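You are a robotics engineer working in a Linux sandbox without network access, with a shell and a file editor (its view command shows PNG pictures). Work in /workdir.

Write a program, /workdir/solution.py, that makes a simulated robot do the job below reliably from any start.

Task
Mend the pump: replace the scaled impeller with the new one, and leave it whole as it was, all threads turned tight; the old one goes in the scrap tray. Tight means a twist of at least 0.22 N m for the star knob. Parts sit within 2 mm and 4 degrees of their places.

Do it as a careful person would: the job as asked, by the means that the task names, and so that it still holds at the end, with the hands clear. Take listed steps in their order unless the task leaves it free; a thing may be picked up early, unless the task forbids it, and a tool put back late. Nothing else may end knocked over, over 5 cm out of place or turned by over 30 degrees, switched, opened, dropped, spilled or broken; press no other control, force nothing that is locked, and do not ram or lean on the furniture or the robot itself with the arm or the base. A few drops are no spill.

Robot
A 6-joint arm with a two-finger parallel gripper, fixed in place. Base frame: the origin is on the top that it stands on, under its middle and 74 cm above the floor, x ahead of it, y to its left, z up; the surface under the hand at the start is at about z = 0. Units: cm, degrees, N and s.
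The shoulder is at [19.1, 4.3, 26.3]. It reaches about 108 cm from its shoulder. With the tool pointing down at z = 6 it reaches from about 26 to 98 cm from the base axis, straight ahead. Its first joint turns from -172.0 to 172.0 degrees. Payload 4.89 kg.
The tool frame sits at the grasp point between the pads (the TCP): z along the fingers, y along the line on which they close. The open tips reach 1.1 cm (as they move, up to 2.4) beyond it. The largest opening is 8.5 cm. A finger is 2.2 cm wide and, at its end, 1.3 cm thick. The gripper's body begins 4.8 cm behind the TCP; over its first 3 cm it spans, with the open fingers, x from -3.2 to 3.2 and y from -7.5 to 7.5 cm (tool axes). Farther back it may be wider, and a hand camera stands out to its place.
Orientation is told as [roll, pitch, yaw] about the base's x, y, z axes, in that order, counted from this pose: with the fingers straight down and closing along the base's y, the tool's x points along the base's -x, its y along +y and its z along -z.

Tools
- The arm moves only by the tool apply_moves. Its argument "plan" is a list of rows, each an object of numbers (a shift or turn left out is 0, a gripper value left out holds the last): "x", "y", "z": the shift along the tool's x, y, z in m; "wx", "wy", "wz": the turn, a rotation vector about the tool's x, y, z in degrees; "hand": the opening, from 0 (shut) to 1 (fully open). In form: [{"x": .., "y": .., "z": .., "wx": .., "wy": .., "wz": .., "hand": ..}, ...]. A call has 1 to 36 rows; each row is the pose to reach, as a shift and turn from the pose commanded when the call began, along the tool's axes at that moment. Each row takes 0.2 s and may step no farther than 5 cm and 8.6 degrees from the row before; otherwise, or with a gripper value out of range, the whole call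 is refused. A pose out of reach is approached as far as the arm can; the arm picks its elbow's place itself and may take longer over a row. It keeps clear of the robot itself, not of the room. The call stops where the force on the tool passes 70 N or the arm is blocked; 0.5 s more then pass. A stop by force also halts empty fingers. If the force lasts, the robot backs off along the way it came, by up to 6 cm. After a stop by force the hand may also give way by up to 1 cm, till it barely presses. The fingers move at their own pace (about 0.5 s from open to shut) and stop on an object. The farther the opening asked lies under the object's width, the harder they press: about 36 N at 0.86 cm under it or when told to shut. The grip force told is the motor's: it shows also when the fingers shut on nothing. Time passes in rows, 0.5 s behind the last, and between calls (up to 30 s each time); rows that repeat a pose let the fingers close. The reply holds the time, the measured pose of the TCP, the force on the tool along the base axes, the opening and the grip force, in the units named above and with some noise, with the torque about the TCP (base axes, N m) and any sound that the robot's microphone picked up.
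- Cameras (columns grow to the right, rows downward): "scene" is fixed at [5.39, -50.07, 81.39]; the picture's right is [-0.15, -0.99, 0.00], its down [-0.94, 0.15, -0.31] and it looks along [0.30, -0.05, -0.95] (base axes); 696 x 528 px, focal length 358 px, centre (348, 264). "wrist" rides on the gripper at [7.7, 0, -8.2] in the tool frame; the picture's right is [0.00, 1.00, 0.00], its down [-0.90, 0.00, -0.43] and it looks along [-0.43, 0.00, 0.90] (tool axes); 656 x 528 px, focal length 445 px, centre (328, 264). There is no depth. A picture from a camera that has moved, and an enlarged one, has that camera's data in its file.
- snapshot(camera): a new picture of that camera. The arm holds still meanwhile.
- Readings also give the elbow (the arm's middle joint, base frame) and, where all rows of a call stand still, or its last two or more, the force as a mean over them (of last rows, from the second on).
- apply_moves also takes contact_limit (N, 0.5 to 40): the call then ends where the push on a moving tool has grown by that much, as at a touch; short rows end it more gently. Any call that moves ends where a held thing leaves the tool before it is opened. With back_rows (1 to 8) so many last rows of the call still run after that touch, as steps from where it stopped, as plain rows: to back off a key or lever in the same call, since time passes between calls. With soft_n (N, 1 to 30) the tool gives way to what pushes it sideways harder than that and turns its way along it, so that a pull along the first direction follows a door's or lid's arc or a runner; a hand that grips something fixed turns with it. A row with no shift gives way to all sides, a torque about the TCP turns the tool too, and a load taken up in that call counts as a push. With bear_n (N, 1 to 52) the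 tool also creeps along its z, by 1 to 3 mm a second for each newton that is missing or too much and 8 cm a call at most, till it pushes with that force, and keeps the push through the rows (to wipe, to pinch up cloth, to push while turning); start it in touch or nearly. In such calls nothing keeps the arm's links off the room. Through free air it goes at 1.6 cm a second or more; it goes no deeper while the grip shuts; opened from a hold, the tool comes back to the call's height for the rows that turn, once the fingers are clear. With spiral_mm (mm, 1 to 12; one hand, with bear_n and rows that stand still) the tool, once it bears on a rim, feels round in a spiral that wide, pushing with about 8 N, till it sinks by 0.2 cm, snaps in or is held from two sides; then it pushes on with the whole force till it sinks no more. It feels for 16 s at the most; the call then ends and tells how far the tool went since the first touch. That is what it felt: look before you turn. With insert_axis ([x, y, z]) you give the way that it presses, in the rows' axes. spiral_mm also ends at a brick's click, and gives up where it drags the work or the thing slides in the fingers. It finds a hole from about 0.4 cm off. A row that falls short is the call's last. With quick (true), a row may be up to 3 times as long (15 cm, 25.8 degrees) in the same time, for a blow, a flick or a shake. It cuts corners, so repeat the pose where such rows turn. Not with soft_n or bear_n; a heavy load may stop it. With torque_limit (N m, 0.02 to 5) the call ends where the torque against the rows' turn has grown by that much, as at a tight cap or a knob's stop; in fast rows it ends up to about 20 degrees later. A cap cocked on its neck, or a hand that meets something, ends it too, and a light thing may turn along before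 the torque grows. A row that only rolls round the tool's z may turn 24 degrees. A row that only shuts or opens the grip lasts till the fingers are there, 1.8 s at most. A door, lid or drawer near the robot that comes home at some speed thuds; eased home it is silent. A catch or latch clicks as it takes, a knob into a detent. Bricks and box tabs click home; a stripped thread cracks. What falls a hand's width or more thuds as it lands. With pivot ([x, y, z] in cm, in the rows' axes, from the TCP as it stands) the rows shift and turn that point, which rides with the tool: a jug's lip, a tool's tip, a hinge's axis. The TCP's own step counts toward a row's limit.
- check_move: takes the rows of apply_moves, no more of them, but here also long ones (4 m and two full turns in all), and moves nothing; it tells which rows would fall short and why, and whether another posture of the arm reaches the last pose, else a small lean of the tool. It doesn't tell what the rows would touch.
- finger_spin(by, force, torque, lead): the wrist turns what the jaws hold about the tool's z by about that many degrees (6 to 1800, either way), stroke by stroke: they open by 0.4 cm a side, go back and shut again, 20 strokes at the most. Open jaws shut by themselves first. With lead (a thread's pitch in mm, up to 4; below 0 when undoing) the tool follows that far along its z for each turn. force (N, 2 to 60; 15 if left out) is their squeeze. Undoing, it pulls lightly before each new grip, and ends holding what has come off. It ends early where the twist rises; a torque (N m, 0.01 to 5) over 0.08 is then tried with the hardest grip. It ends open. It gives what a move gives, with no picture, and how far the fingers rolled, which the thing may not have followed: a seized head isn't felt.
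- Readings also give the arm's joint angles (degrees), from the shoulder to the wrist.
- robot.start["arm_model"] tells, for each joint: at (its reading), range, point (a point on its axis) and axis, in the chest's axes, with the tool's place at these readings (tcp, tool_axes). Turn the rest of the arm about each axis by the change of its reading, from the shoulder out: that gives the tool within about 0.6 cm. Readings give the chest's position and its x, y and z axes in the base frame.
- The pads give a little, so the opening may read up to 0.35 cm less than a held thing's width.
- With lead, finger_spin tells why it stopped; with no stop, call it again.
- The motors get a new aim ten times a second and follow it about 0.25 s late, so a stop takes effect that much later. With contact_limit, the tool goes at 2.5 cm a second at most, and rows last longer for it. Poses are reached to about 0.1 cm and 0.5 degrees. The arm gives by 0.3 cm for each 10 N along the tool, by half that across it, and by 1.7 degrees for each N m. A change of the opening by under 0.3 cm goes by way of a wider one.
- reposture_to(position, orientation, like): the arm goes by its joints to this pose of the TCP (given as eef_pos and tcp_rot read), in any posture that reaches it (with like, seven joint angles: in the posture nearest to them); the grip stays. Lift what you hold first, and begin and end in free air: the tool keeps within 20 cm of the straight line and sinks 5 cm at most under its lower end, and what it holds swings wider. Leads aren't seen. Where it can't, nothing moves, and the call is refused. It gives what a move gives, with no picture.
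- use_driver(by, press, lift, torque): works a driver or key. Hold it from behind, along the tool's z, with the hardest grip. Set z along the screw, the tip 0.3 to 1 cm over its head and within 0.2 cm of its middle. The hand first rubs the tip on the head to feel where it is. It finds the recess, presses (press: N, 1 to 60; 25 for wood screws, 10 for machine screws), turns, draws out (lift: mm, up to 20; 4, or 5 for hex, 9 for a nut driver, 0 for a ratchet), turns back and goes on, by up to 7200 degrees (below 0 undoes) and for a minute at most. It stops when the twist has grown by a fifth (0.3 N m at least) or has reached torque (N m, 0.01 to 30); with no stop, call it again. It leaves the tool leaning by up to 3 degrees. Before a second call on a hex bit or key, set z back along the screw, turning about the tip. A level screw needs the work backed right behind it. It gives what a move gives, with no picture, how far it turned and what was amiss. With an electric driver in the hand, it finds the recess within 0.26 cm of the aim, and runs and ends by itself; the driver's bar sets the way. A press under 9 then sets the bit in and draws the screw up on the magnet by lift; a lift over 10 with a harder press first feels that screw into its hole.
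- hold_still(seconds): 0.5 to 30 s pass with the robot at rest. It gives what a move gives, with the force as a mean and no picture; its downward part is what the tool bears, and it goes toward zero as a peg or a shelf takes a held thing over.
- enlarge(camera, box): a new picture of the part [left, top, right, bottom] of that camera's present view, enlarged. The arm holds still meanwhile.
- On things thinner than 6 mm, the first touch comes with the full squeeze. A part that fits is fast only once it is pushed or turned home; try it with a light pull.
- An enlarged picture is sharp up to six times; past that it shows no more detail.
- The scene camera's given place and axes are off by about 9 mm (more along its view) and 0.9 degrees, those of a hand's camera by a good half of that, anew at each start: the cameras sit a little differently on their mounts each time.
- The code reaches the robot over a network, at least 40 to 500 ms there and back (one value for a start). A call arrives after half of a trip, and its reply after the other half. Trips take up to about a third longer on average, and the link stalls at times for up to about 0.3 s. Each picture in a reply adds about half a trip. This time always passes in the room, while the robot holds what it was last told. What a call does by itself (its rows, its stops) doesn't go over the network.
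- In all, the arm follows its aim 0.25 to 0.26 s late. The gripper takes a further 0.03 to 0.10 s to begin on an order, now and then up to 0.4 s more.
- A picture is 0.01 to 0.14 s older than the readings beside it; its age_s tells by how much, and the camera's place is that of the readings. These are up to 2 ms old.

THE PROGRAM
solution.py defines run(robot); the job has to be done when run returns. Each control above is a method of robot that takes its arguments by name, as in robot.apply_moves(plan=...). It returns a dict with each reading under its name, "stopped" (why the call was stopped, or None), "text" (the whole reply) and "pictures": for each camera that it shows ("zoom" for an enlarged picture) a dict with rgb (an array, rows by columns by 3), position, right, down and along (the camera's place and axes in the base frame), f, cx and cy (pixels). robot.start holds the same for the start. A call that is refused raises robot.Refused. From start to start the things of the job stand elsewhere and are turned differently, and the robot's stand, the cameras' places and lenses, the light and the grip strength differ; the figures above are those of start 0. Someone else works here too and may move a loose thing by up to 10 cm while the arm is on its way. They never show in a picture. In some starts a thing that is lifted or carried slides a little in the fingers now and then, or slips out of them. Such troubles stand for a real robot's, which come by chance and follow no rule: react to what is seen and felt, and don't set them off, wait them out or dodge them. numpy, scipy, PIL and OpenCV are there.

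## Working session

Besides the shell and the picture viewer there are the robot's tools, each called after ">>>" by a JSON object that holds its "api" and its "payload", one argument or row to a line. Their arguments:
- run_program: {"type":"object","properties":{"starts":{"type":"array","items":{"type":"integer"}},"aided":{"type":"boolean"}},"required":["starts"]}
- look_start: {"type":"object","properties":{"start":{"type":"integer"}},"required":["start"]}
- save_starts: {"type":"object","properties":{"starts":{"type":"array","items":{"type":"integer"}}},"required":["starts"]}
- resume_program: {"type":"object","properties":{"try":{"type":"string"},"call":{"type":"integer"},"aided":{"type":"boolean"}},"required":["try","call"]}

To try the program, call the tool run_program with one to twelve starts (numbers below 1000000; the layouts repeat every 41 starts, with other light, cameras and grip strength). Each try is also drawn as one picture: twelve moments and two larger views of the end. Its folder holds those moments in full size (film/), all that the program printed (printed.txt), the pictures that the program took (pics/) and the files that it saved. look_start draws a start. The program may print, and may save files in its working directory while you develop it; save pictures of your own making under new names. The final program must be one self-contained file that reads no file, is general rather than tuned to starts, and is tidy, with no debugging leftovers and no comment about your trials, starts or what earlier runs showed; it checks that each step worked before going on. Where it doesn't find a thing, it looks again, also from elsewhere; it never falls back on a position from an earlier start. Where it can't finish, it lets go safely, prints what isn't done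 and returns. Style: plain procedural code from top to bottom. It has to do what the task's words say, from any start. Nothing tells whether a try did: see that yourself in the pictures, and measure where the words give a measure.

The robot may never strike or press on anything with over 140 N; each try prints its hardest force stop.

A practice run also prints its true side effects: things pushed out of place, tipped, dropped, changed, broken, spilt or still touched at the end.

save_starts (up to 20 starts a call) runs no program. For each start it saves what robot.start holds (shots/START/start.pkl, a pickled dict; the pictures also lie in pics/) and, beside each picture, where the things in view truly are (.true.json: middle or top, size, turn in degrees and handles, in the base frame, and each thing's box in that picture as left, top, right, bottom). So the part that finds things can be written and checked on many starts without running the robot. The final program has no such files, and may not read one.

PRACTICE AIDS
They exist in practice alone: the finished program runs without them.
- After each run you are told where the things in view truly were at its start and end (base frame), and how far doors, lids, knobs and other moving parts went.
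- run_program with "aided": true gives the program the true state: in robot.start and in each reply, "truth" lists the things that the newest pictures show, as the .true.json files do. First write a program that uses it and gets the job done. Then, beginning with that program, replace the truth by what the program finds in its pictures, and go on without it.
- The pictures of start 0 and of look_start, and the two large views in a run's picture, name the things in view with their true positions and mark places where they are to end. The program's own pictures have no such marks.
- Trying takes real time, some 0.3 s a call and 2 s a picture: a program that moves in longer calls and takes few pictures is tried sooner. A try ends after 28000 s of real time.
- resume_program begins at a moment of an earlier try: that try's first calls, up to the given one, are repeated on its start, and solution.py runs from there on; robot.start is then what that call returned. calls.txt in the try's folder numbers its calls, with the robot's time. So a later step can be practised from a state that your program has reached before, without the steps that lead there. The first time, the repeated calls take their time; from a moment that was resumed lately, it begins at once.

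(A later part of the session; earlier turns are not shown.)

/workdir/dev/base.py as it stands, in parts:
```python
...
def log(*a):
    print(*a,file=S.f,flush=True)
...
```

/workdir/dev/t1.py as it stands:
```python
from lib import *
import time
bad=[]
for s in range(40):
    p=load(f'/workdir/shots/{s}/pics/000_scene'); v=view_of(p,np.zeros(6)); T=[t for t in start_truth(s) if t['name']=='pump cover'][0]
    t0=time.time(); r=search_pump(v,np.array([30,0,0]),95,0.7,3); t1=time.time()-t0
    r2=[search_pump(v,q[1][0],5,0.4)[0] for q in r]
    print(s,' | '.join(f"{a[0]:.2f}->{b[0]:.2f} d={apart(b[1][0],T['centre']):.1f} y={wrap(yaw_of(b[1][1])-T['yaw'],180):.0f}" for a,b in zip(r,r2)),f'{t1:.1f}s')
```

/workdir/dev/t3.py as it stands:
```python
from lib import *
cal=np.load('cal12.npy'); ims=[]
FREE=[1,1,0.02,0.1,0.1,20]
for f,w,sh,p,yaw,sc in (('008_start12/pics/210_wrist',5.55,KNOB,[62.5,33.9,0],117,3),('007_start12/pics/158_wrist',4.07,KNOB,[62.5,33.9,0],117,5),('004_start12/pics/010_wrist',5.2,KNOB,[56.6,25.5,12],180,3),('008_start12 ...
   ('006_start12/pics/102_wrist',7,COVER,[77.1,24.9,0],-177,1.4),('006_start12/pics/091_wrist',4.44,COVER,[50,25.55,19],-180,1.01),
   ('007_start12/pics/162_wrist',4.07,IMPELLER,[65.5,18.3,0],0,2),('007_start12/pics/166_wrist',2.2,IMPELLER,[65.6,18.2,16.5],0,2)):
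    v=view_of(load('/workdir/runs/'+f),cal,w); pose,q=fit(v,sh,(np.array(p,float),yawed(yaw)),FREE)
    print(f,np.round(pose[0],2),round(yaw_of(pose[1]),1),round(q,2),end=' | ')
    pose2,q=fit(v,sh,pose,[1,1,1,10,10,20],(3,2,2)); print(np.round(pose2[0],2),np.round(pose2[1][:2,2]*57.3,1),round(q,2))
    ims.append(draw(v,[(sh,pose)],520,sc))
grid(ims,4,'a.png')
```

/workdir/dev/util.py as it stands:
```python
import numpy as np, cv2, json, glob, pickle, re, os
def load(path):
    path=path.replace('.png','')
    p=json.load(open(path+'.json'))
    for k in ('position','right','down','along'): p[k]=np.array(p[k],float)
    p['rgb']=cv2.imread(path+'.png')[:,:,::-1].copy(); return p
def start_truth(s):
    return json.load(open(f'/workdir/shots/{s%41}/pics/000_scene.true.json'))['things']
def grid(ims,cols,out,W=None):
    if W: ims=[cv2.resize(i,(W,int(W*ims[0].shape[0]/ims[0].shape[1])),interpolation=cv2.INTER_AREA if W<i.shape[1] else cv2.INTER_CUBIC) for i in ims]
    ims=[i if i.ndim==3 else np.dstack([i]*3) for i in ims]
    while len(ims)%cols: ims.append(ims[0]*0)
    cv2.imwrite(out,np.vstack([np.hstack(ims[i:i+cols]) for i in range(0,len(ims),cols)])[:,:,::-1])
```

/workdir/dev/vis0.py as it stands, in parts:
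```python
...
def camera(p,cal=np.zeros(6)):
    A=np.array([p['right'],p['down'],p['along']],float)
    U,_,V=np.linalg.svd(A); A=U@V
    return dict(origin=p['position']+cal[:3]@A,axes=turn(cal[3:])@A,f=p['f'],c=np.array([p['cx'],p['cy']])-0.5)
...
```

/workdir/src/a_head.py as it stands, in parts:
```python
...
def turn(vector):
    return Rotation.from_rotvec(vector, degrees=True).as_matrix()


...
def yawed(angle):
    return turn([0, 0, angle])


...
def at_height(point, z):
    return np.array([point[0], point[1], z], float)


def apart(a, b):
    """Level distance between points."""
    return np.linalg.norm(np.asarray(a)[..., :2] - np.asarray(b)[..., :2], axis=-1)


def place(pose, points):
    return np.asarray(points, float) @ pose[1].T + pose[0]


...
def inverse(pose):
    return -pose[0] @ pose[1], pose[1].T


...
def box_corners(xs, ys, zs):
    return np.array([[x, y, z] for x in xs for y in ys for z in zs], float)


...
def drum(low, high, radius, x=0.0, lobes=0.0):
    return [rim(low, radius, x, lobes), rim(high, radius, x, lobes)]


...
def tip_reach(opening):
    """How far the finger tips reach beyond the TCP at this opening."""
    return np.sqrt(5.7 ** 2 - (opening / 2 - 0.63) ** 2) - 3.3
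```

View /workdir/dev/a.png

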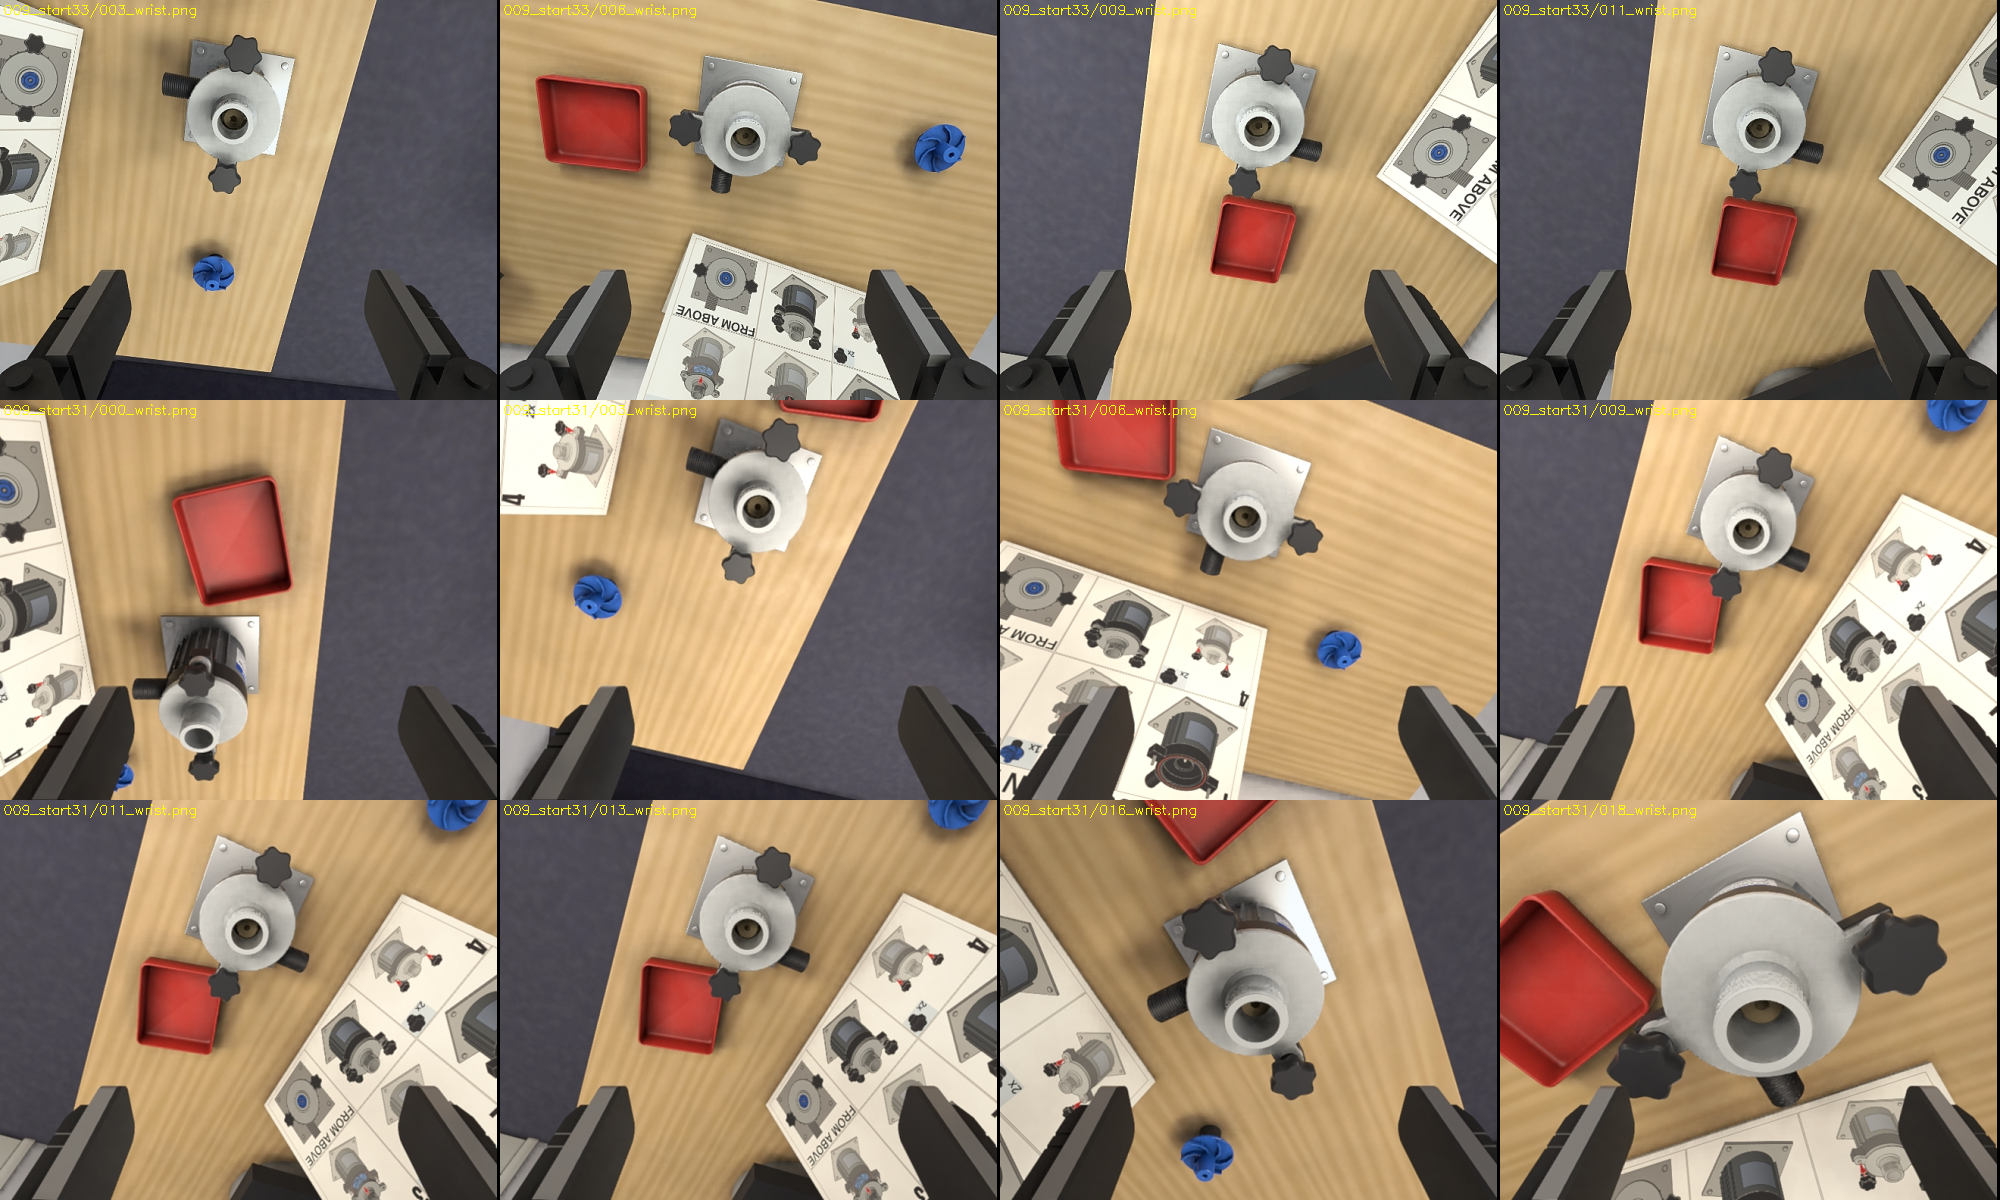

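```bash
cd /workdir; cat > src/b_vision.py <<'E'


# ---------------------------------------------------------------- pictures

def ramp(values, low, high):
    return np.clip((values - low) / (high - low), 0, 1).astype(np.float32)


def colour_maps(rgb):
    """How much each pixel looks like each material. The wooden top serves as the colour reference."""
    logs = np.log(cv2.GaussianBlur(rgb.astype(np.float32), (0, 0), 0.8) + 6)
    warm, yellow, light = logs[..., 0] - logs[..., 1], logs[..., 1] - logs[..., 2], logs[..., 1]
    wood = (warm > 0.04) & (warm < 0.34) & (yellow > 0.22) & (yellow < 0.48) & (light > 4.3)
    if wood.mean() > 0.02:
        warm = warm - np.median(warm[wood]) + 0.17
        yellow = yellow - np.median(yellow[wood]) + 0.30
    light = light - (np.median(light[wood]) if wood.mean() > 0.02 else 5.0)
    neutral = ramp(warm + yellow, 0.36, 0.22) * ramp(warm + yellow, -0.3, -0.15)
    woody = ramp(abs(warm - 0.18), 0.14, 0.09) * ramp(yellow, 0.15, 0.22)
    black = ramp(light, -1.1, -1.5) * ramp(warm, 0.5, 0.3) * ramp(warm + yellow, -0.5, -0.3)
    return dict(wood=woody * ramp(light, -1.0, -0.7),
                tan=ramp(warm, 0.4, 0.3) * ramp(yellow, 0.12, 0.22) * ramp(light, -2.0, -1.5),
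                grey=neutral * ramp(light, -0.65, -0.3),
                dark=np.maximum(neutral * ramp(light, -0.03, -0.28), black),
                blue=ramp(warm + yellow, -0.25, -0.45) * ramp(warm, -0.03, -0.1),
                red=ramp(warm, 0.42, 0.6))


def camera_of(picture, mount):
    """The camera's place and axes, corrected by a shift and a turn in its own frame."""
    u, _, v = np.linalg.svd(np.array([picture["right"], picture["down"], picture["along"]], float))
    axes = u @ v
    return dict(origin=np.asarray(picture["position"], float) + mount[:3] @ axes, axes=turn(mount[3:]) @ axes,
                f=picture["f"], centre=np.array([picture["cx"], picture["cy"]]) - 0.5)


def project(camera, points):
    local = (points - camera["origin"]) @ camera["axes"].T
    return camera["centre"] + camera["f"] * local[..., :2] / np.maximum(local[..., 2:], 0.5)


def hide(view, points):
    """Leave out of a view what lies behind these points."""
    pixels = np.clip(project(view, points.reshape(-1, 3)), -4000, 4000)
    cv2.fillConvexPoly(view["clear"], cv2.convexHull(pixels.round().astype(np.int32)), 0)


def view_of(picture, mount=np.zeros(6), opening=None):
    """A picture made ready for measuring. With an opening it is the hand's, and the fingers are left out."""
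    rgb = np.asarray(picture["rgb"])
    view = dict(camera_of(picture, mount), **colour_maps(rgb), picture=picture,
                smooth=cv2.GaussianBlur(rgb.astype(np.float32), (0, 0), 0.6), clear=np.zeros(rgb.shape[:2], np.float32))
    view["clear"][3:-3, 3:-3] = 1
    if opening is not None:
        given = camera_of(picture, np.zeros(6))
        rotation = given["axes"].T @ CAMERA_AXES
        view["hand"] = (given["origin"] - rotation @ CAMERA_AT, rotation)
        tip, inner = -tip_reach(opening), opening / 2
        for side in (-1, 1):
            finger = box_corners((-1.15, 1.15), side * np.array([inner - 0.08, inner + 1.4]), (tip - 0.1, tip + 5.0))
            link = box_corners((-1.5, 1.5), side * np.array([inner + 0.2, inner + 3.9]), (tip + 4.1, 4.5))
            hide(view, place(view["hand"], finger))
            hide(view, place(view["hand"], link))
    return view


def sample(image, pixels):
    """Values of an image at (column, row) positions; 0 outside of it."""
    flat = np.asarray(pixels, np.float32).reshape(len(pixels), -1, 2)
    values = cv2.remap(image, flat[..., 0], flat[..., 1], cv2.INTER_LINEAR, borderMode=cv2.BORDER_CONSTANT)
    return values.reshape(pixels.shape[:-1] + image.shape[2:])


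def silhouette(flat_solids, size):
    """The area that solids cover, given their rims in pixels."""
    mask = np.zeros(size, np.uint8)
    for low, high in np.round(np.clip(flat_solids, -4000, 4000) * 16).astype(np.int32):
        for cap in (low, high):
            cv2.fillPoly(mask, [cap], 1, shift=4)
        for quad in np.stack([low, np.roll(low, 3, 0), np.roll(high, 3, 0), high], 1)[::3]:
            cv2.fillConvexPoly(mask, quad, 1, shift=4)
    return mask.astype(np.float32)


# ---------------------------------------------------------------- fine fit on edges

def outline(view, shape, pose):
    """Points of the shape (in its own frame) that show as edges, with their normals in the picture."""
    mask = silhouette(project(view, place(pose, shape["solids"])), view["clear"].shape)
    eye = place(inverse(pose), view["origin"])
    points, tangents = [], []
    for low, high in shape["solids"]:
        along = np.roll(low, -1, 0) - np.roll(low, 1, 0)
        facing = (np.cross(high - low, along) * (eye - low)).sum(1) > 0
        for ring, cap_facing in ((low, eye[2] < low[0, 2]), (high, eye[2] > high[0, 2])):
            points.append(ring[facing != cap_facing])
            tangents.append(along[facing != cap_facing])
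        for i in np.flatnonzero(facing != np.roll(facing, 1)):
            shares = np.linspace(0, 1, int((high[0, 2] - low[0, 2]) / 0.2) + 2)[1:-1, None]
            points.append(low[i] + shares * (high[i] - low[i]))
            tangents.append(np.tile(high[i] - low[i], (len(shares), 1)))
    contour = sum(map(len, points))
    for ring in shape["lines"]:
        if eye[2] - ring[0, 2] > 0.3 * np.linalg.norm(eye - ring.mean(0)):
            points.append(ring)
            tangents.append(np.roll(ring, -1, 0) - np.roll(ring, 1, 0))
    points, tangents = np.vstack(points), np.vstack(tangents)
    pixels = project(view, place(pose, points))
    along = project(view, place(pose, points + 0.01 * tangents)) - pixels
    normals = np.c_[-along[:, 1], along[:, 0]] / np.maximum(np.linalg.norm(along, axis=1, keepdims=True), 1e-9)
    covered = np.minimum(sample(mask, pixels + 2 * normals), sample(mask, pixels - 2 * normals)) > 0.5
    keep = (~covered | (np.arange(len(points)) >= contour)) & (sample(view["clear"], pixels) > 0.9)
    return points[keep], normals[keep]


def edges_near(view, pixels, normals, reach):
    """The best edge within reach pixels along each normal, and whether there is one."""
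    steps = np.arange(-reach - 1.0, reach + 1.1, 0.5)
    across = pixels[:, None] + steps[:, None] * normals[:, None]
    along = np.c_[normals[:, 1], -normals[:, 0]][:, None]
    profile = sum(sample(view["smooth"], across + k * along) for k in (-1, 0, 1)) / 3
    slope = np.linalg.norm(profile[:, 2:] - profile[:, :-2], axis=2) / np.sqrt(profile[:, 1:-1].mean(2) + 20)
    before, here, after = slope[:, :-2], slope[:, 1:-1], slope[:, 2:]
    strength = (here >= before) * (here > after) * here * (sample(view["clear"], across[:, 2:-2]) > 0.9)
    best = (np.sqrt(strength) * np.exp(-0.5 * (steps[2:-2] / reach) ** 2)).argmax(1)
    a, b, c, found = (values[np.arange(len(pixels)), best] for values in (before, here, after, strength))
    offset = steps[2:-2][best] + np.clip(0.25 * (a - c) / np.minimum(a - 2 * b + c, -1e-6), -0.5, 0.5)
    return pixels + offset[:, None] * normals, found > 0.35


def nudged(pose, shape, change):
    """A pose after a shift and a turn about the shape's upper middle."""
    pivot = place(pose, [0, 0, 0.7 * shape["height"]])
    rotation = turn(change[3:])
    return pivot + change[:3] + rotation @ (pose[0] - pivot), rotation @ pose[1]


def fit(view, shape, pose, freedom, reaches=(10, 7, 5, 3, 2, 2)):
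    """Refine a pose on the picture's edges; freedom tells how far it may be off along and about each base axis.

    Gives the share of the outline that lies on edges, and the pose."""
    change, stiffness, quality = np.zeros(6), np.asarray(freedom, float) ** -2, 0.0
    for reach in reaches:
        points, normals = outline(view, shape, nudged(pose, shape, change))
        if len(points) < 25:
            return 0.0, pose

        def pixels(values):
            return project(view, place(nudged(pose, shape, values), points))

        targets, found = edges_near(view, pixels(change), normals, reach)
        here = pixels(change)
        slopes = np.array([((pixels(change + step) - here) * normals).sum(1) for step in 0.01 * np.eye(6)]).T / 0.01
        for scale in (reach / 2, reach / 3, reach / 4):
            misses = ((targets - pixels(change)) * normals).sum(1)
            weighted = slopes.T * found / (1 + (misses / scale) ** 2) / (2 + reach)
            change += np.linalg.solve(weighted @ slopes + np.diag(stiffness), weighted @ misses - stiffness * change)
        quality = np.mean(found & (abs(((targets - pixels(change)) * normals).sum(1)) < 1.0))
    return quality, nudged(pose, shape, change)


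def best_of(results):
    """The best of several (quality, pose)."""
    return max(results, key=lambda result: result[0], default=(0.0, None))


def fit_upright(view, shape, pose, slack=1.0, lift=0.02):
    """Fit a standing shape that may be off by slack sideways and by lift in height. A knob may have any turn."""
    turns = (0, 20, 40) if shape["repeat"] == 60 else (0,)
    freedom = (slack, slack, lift, 0.1, 0.1, 20 if shape["repeat"] else 0.1)
    return best_of(fit(view, shape, (pose[0], yawed(angle) @ pose[1]), freedom) for angle in turns)


def colour_share(view, shape, pose, colour):
    """How much of the shape's visible area has this colour."""
    area = silhouette(project(view, place(pose, shape["solids"])), view["clear"].shape) * view["clear"]
    return (area * view[colour]).sum() / max(area.sum(), 1)


# ---------------------------------------------------------------- coarse search on a level grid

def level_grid(centre, radius, cell):
    steps = np.arange(-round(radius / cell), round(radius / cell) + 1) * cell
    x, y = np.meshgrid(centre[0] + steps, centre[1] + steps)
    return np.dstack([x, y, np.zeros_like(x)])


def plan_of(view, colour, grid, z):
    """A colour map laid flat on the level z, where the picture shows that level at all, and z."""
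    pixels = project(view, grid + z * UP)
    seen = sample(view["clear"], pixels)
    return sample(view[colour], pixels) * seen, seen, z


def match(view, plan, solids, centre, cell):
    """For each cell of a plan: how well solids, shifted there from the centre, fill that colour and stand out."""
    rays = solids - view["origin"]
    flat = (view["origin"] + rays * (plan[2] - view["origin"][2]) / rays[..., 2:] - centre)[..., :2] / cell
    band = max(1, round(0.8 / cell))
    half = int(min(np.abs(flat).max(), 20 / cell)) + band + 2
    inside = silhouette(flat + half, (2 * half + 1, 2 * half + 1))
    around = cv2.dilate(inside, cv2.getStructuringElement(cv2.MORPH_ELLIPSE, (2 * band + 1,) * 2)) - inside
    means = []
    for kernel in (inside, around):
        colour, seen = (cv2.filter2D(layer, -1, kernel / max(kernel.sum(), 1), borderType=cv2.BORDER_CONSTANT)
                        for layer in plan[:2])
        means.append(colour / np.maximum(seen, 0.7))
    return means[0] - 0.7 * means[1]


def peaks(scores, rotations, grid, z, count, spacing):
    """The best (score, pose) that lie well apart, from one map of scores for each rotation."""
    score, found = scores.max(0), []
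    for _ in range(count):
        row, column = np.unravel_index(score.argmax(), score.shape)
        found.append((score[row, column], (at_height(grid[row, column], z), rotations[scores[:, row, column].argmax()])))
        score[apart(grid, grid[row, column]) < spacing] = -9
    return found


def search_pump(view, centre, radius, cell, count=1):
    """Likely poses of the cover on the whole pump: grey between two dark knobs, with wood around."""
    grid = level_grid(centre, radius + 14, cell)
    grey, dark = plan_of(view, "grey", grid, 12.5), plan_of(view, "dark", grid, 14.2)
    wood, seen = (cv2.blur(layer, (round(24 / cell),) * 2) for layer in plan_of(view, "wood", grid, 6.0)[:2])
    rotations, scores = [yawed(yaw) for yaw in range(0, 180, 6)], []
    for rotation in rotations:
        pose = (at_height(centre, COVER_SEAT), rotation)
        cover = match(view, grey, place(pose, COVER["solids"]), pose[0], cell)
        knobs = [match(view, dark, place(pose, [drum(2.9, 4.1, 1.7, x)]), pose[0], cell) for x in (-STUD_X, STUD_X)]
        scores.append(np.minimum.reduce([cover + 0.1] + knobs) + (cover + sum(knobs)) / 3)
    scores = np.array(scores) * ramp(wood / np.maximum(seen, 0.3), 0.1, 0.35) * (apart(grid, centre) <= radius)
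    return peaks(scores, rotations, grid, COVER_SEAT, count, 10)


def search_upright(view, shape, centre, radius, count=3):
    """The (quality, pose) of what looks like this shape standing near the centre, at the centre's height."""
    cell = max(0.2, shape["radius"] / 20, radius / 100)
    grid = level_grid(centre, radius + 2 * shape["radius"], cell)
    plan = plan_of(view, shape["colour"], grid, centre[2] + 0.6 * shape["height"])
    rotations = [yawed(yaw) for yaw in (range(0, 180, 6) if shape["repeat"] == 180 else [0])]
    found = []
    for score, pose in peaks(np.array([match(view, plan, place((centre, rotation), shape["solids"]), centre, cell)
                                       for rotation in rotations]) * (apart(grid, centre) <= radius),
                             rotations, grid, centre[2], count, shape["radius"]):
        if score > 0.25:
            found.append(fit_upright(view, shape, pose))
    return [(quality, pose) for quality, pose in found if colour_share(view, shape, pose, shape["colour"]) > 0.4]


def pump_marks(view, pose):
    """The quality and the top's middle of the cover and of each knob, near a pose of the whole pump."""
    fits = [fit(view, BARE_COVER, pose, (1, 1, 0.7, 0.1, 0.1, 0.1))]
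    fits += [fit_upright(view, KNOB, (place((fits[0][1][0], pose[1]), [x, 0, KNOB_SEAT - COVER_SEAT]), LEVEL), 1, 0.3)
             for x in (-STUD_X, STUD_X)]
    return ([quality for quality, _ in fits],
            np.array([place(found, shape["height"] * UP) for (_, found), shape in zip(fits, (COVER, KNOB, KNOB))]))
E
cat > dev/lib.py <<'E'
import sys; sys.path.insert(0,'/workdir/dev')
from util import *
for _f in sorted(glob.glob('/workdir/src/*.py')): exec(compile(open(_f).read(),_f,'exec'))
np.set_printoptions(precision=2,suppress=True,linewidth=200)
def draw(view,items,crop=None,scale=1):
    im=view['picture']['rgb'].copy(); im=(im*(0.6+0.4*view['clear'][...,None])).astype(np.uint8)
    im=cv2.resize(im,None,fx=scale,fy=scale,interpolation=cv2.INTER_CUBIC); us=[]
    for shape,pose in items:
        P,n=outline(view,shape,pose); u=(project(view,place(pose,P))+0.5)*scale-0.5; us.append(u)
        for q in u: cv2.circle(im,tuple(np.round(q).astype(int)),1 if scale>1 else 0,(0,255,0),-1)
    if crop:
        u=np.vstack(us); c=(u.min(0)+u.max(0))/2 if len(u) else np.array([300,300]); im=cv2.getRectSubPix(im,(crop,crop),(float(round(c[0])),float(round(c[1]))))
    return im
E
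cd dev; sed -i 's/pose,q=fit/q,pose=fit/; s/pose2,q=fit/q,pose2=fit/; s/grid(ims,4,.a.png.)/grid(ims,4,"a.png",400)/' t3.py; python t3.py; sed -i 's/view_of(p,np.zeros(6))/view_of(p)/' t1.py; python t1.py | cut -c1-110
```

```text
008_start12/pics/210_wrist [62.46 33.88  0.  ] 117.1 0.78 | [62.47 33.86  0.02] [-0.1  0.2] 0.81
007_start12/pics/158_wrist [62.43 33.99 -0.  ] 116.8 0.95 | [62.43 34.06 -0.04] [ 0.  -0.4] 0.95
004_start12/pics/010_wrist [56.59 25.5  12.  ] -180.0 0.74 | [56.59 25.51 12.  ] [ 0.2 -0.1] 0.76
008_start12/pics/256_wrist [43.36 25.49 12.  ] -10.0 0.76 | [43.35 25.5  12.  ] [ 0.1 -0.5] 0.76
006_start12/pics/102_wrist [77.05 24.96  0.01] -176.8 0.89 | [77.05 24.96  0.02] [-0.  -0.1] 0.88
006_start12/pics/091_wrist [49.94 25.56 19.03] 179.9 0.79 | [49.94 25.55 19.04] [-0.  -0.1] 0.82
007_start12/pics/162_wrist [65.46 18.37  0.01] -0.1 0.82 | [65.46 18.26  0.12] [-0.   0.1] 0.94
007_start12/pics/166_wrist [65.54 18.22 16.51] -0.2 0.85 | [65.53 18.16 16.59] [ 0.1 -0. ] 0.95
0 1.09->1.27 d=0.2 y=-0 | 0.56->0.63 d=36.2 y=6 | 0.55->0.53 d=75.5 y=84 3.8s
1 1.00->1.20 d=0.4 y=-0 | 0.73->0.82 d=23.2 y=18 | 0.71->0.73 d=41.7 y=30 3.4s
2 1.01->1.27 d=1.3 y=-0 | 0.62->0.66 d=77.3 y=42 | 0.52->0.51 d=30.5 y=-0 3.7s
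3 0.73->0.96 d=0.9 y=-0 | 0.69->0.80 d=1.5 y=-6 | 0.65->0.74 d=28.7 y=-6 3.8s
4 1.07->1.24 d=1.8 y=-0 | 0.55->0.63 d=32.9 y=42 | 0.52->0.53 d=84.3 y=-6 3.7s
5 1.05->1.26 d=2.0 y=-0 | 0.70->0.75 d=71.6 y=-48 | 0.63->0.66 d=24.3 y=6 3.6s
6 0.94->1.18 d=1.7 y=-0 | 0.66->0.67 d=24.7 y=-12 | 0.48->0.49 d=72.6 y=42 3.7s
7 1.08->1.19 d=1.6 y=12 | 0.80->0.79 d=62.2 y=-24 | 0.72->0.80 d=56.8 y=78 3.7s
8 0.94->1.20 d=0.2 y=-0 | 0.63->0.63 d=95.1 y=-6 | 0.59->0.60 d=29.0 y=-0 3.7s
9 0.99->1.32 d=1.2 y=0 | 0.81->0.90 d=77.6 y=-12 | 0.64->0.70 d=25.4 y=24 3.6s
10 1.06->1.37 d=0.7 y=0 | 0.91->0.96 d=24.8 y=12 | 0.62->0.61 d=35.5 y=-54 3.5s
11 1.00->1.20 d=0.8 y=6 | 0.71->0.61 d=40.8 y=36 | 0.59->0.58 d=60.2 y=78 3.5s
12 1.11->1.35 d=1.7 y=0 | 0.86->0.86 d=22.4 y=-54 | 0.80->0.81 d=23.7 y=30 3.7s
13 1.07->1.18 d=1.9 y=0 | 0.84->0.90 d=84.7 y=-78 | 0.69->0.75 d=45.0 y=12 4.0s
14 1.16->1.37 d=1.8 y=0 | 0.68->0.75 d=83.5 y=0 | 0.67->0.73 d=26.4 y=18 3.9s
15 0.89->1.07 d=2.3 y=0 | 0.65->0.70 d=40.2 y=66 | 0.58->0.61 d=29.0 y=-60 3.8s
16 1.01->1.35 d=0.7 y=-0 | 0.76->0.76 d=33.8 y=18 | 0.65->0.67 d=74.5 y=6 4.0s
17 1.07->1.39 d=1.3 y=0 | 0.81->0.85 d=22.4 y=-12 | 0.72->0.74 d=14.5 y=12 4.0s
18 1.02->1.31 d=0.9 y=-0 | 0.81->0.88 d=82.4 y=-48 | 0.75->0.80 d=45.3 y=-78 3.9s
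19 0.91->1.18 d=1.6 y=-0 | 0.53->0.46 d=15.8 y=-0 | 0.52->0.44 d=21.0 y=-0 3.8s
20 0.96->1.22 d=1.3 y=-0 | 0.75->0.75 d=72.8 y=36 | 0.51->0.56 d=79.6 y=-18 3.8s
21 1.00->1.17 d=1.2 y=-0 | 0.93->1.01 d=25.3 y=-6 | 0.55->0.57 d=30.4 y=-6 4.0s
22 0.94->1.11 d=0.7 y=0 | 0.75->0.83 d=27.4 y=36 | 0.71->0.75 d=38.6 y=72 3.9s
23 1.15->1.36 d=1.3 y=0 | 0.67->0.67 d=16.1 y=30 | 0.61->0.58 d=38.3 y=24 3.9s
24 1.05->1.20 d=0.6 y=0 | 0.66->0.73 d=25.8 y=36 | 0.61->0.58 d=25.4 y=-6 3.8s
25 0.93->1.11 d=1.6 y=0 | 0.74->0.79 d=22.8 y=42 | 0.66->0.80 d=81.4 y=-84 4.0s
26 1.08->1.33 d=1.5 y=0 | 0.71->0.73 d=30.4 y=12 | 0.67->0.69 d=22.9 y=-6 4.1s
27 0.97->1.23 d=0.2 y=-0 | 0.49->0.53 d=38.3 y=-42 | 0.45->0.54 d=7.3 y=42 3.9s
28 0.84->1.01 d=1.0 y=-0 | 0.62->0.64 d=24.1 y=-0 | 0.61->0.68 d=125.5 y=-12 3.8s
29 0.98->1.18 d=0.9 y=3 | 0.65->0.67 d=41.4 y=33 | 0.57->0.47 d=49.3 y=-3 4.0s
30 1.04->1.27 d=0.9 y=0 | 0.78->0.81 d=34.7 y=18 | 0.67->0.74 d=59.8 y=36 4.0s
31 1.04->1.31 d=1.4 y=0 | 0.90->0.92 d=24.9 y=-6 | 0.59->0.60 d=49.8 y=-6 3.7s
32 1.03->1.38 d=0.3 y=-0 | 0.49->0.53 d=7.4 y=-90 | 0.46->0.47 d=67.2 y=-0 3.9s
33 0.96->1.03 d=2.7 y=3 | 0.71->0.73 d=23.2 y=-63 | 0.66->0.68 d=22.6 y=27 3.7s
34 0.97->1.22 d=0.7 y=-0 | 0.56->0.55 d=68.8 y=-0 | 0.54->0.50 d=60.6 y=-0 3.8s
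35 1.09->1.33 d=0.6 y=0 | 0.59->0.63 d=18.5 y=-24 | 0.57->0.62 d=14.7 y=-12 3.9s
36 1.18->1.36 d=0.6 y=0 | 0.83->0.82 d=20.8 y=12 | 0.79->0.74 d=80.2 y=-36 3.7s
37 0.90->1.15 d=2.0 y=0 | 0.78->0.90 d=83.3 y=-78 | 0.67->0.60 d=11.2 y=-48 4.1s
38 1.03->1.31 d=0.3 y=-0 | 0.73->0.78 d=42.7 y=6 | 0.72->0.82 d=135.6 y=-6 3.8s
39 1.11->1.28 d=0.8 y=0 | 0.70->0.76 d=28.9 y=-48 | 0.68->0.70 d=17.3 y=-12 3.8s
```

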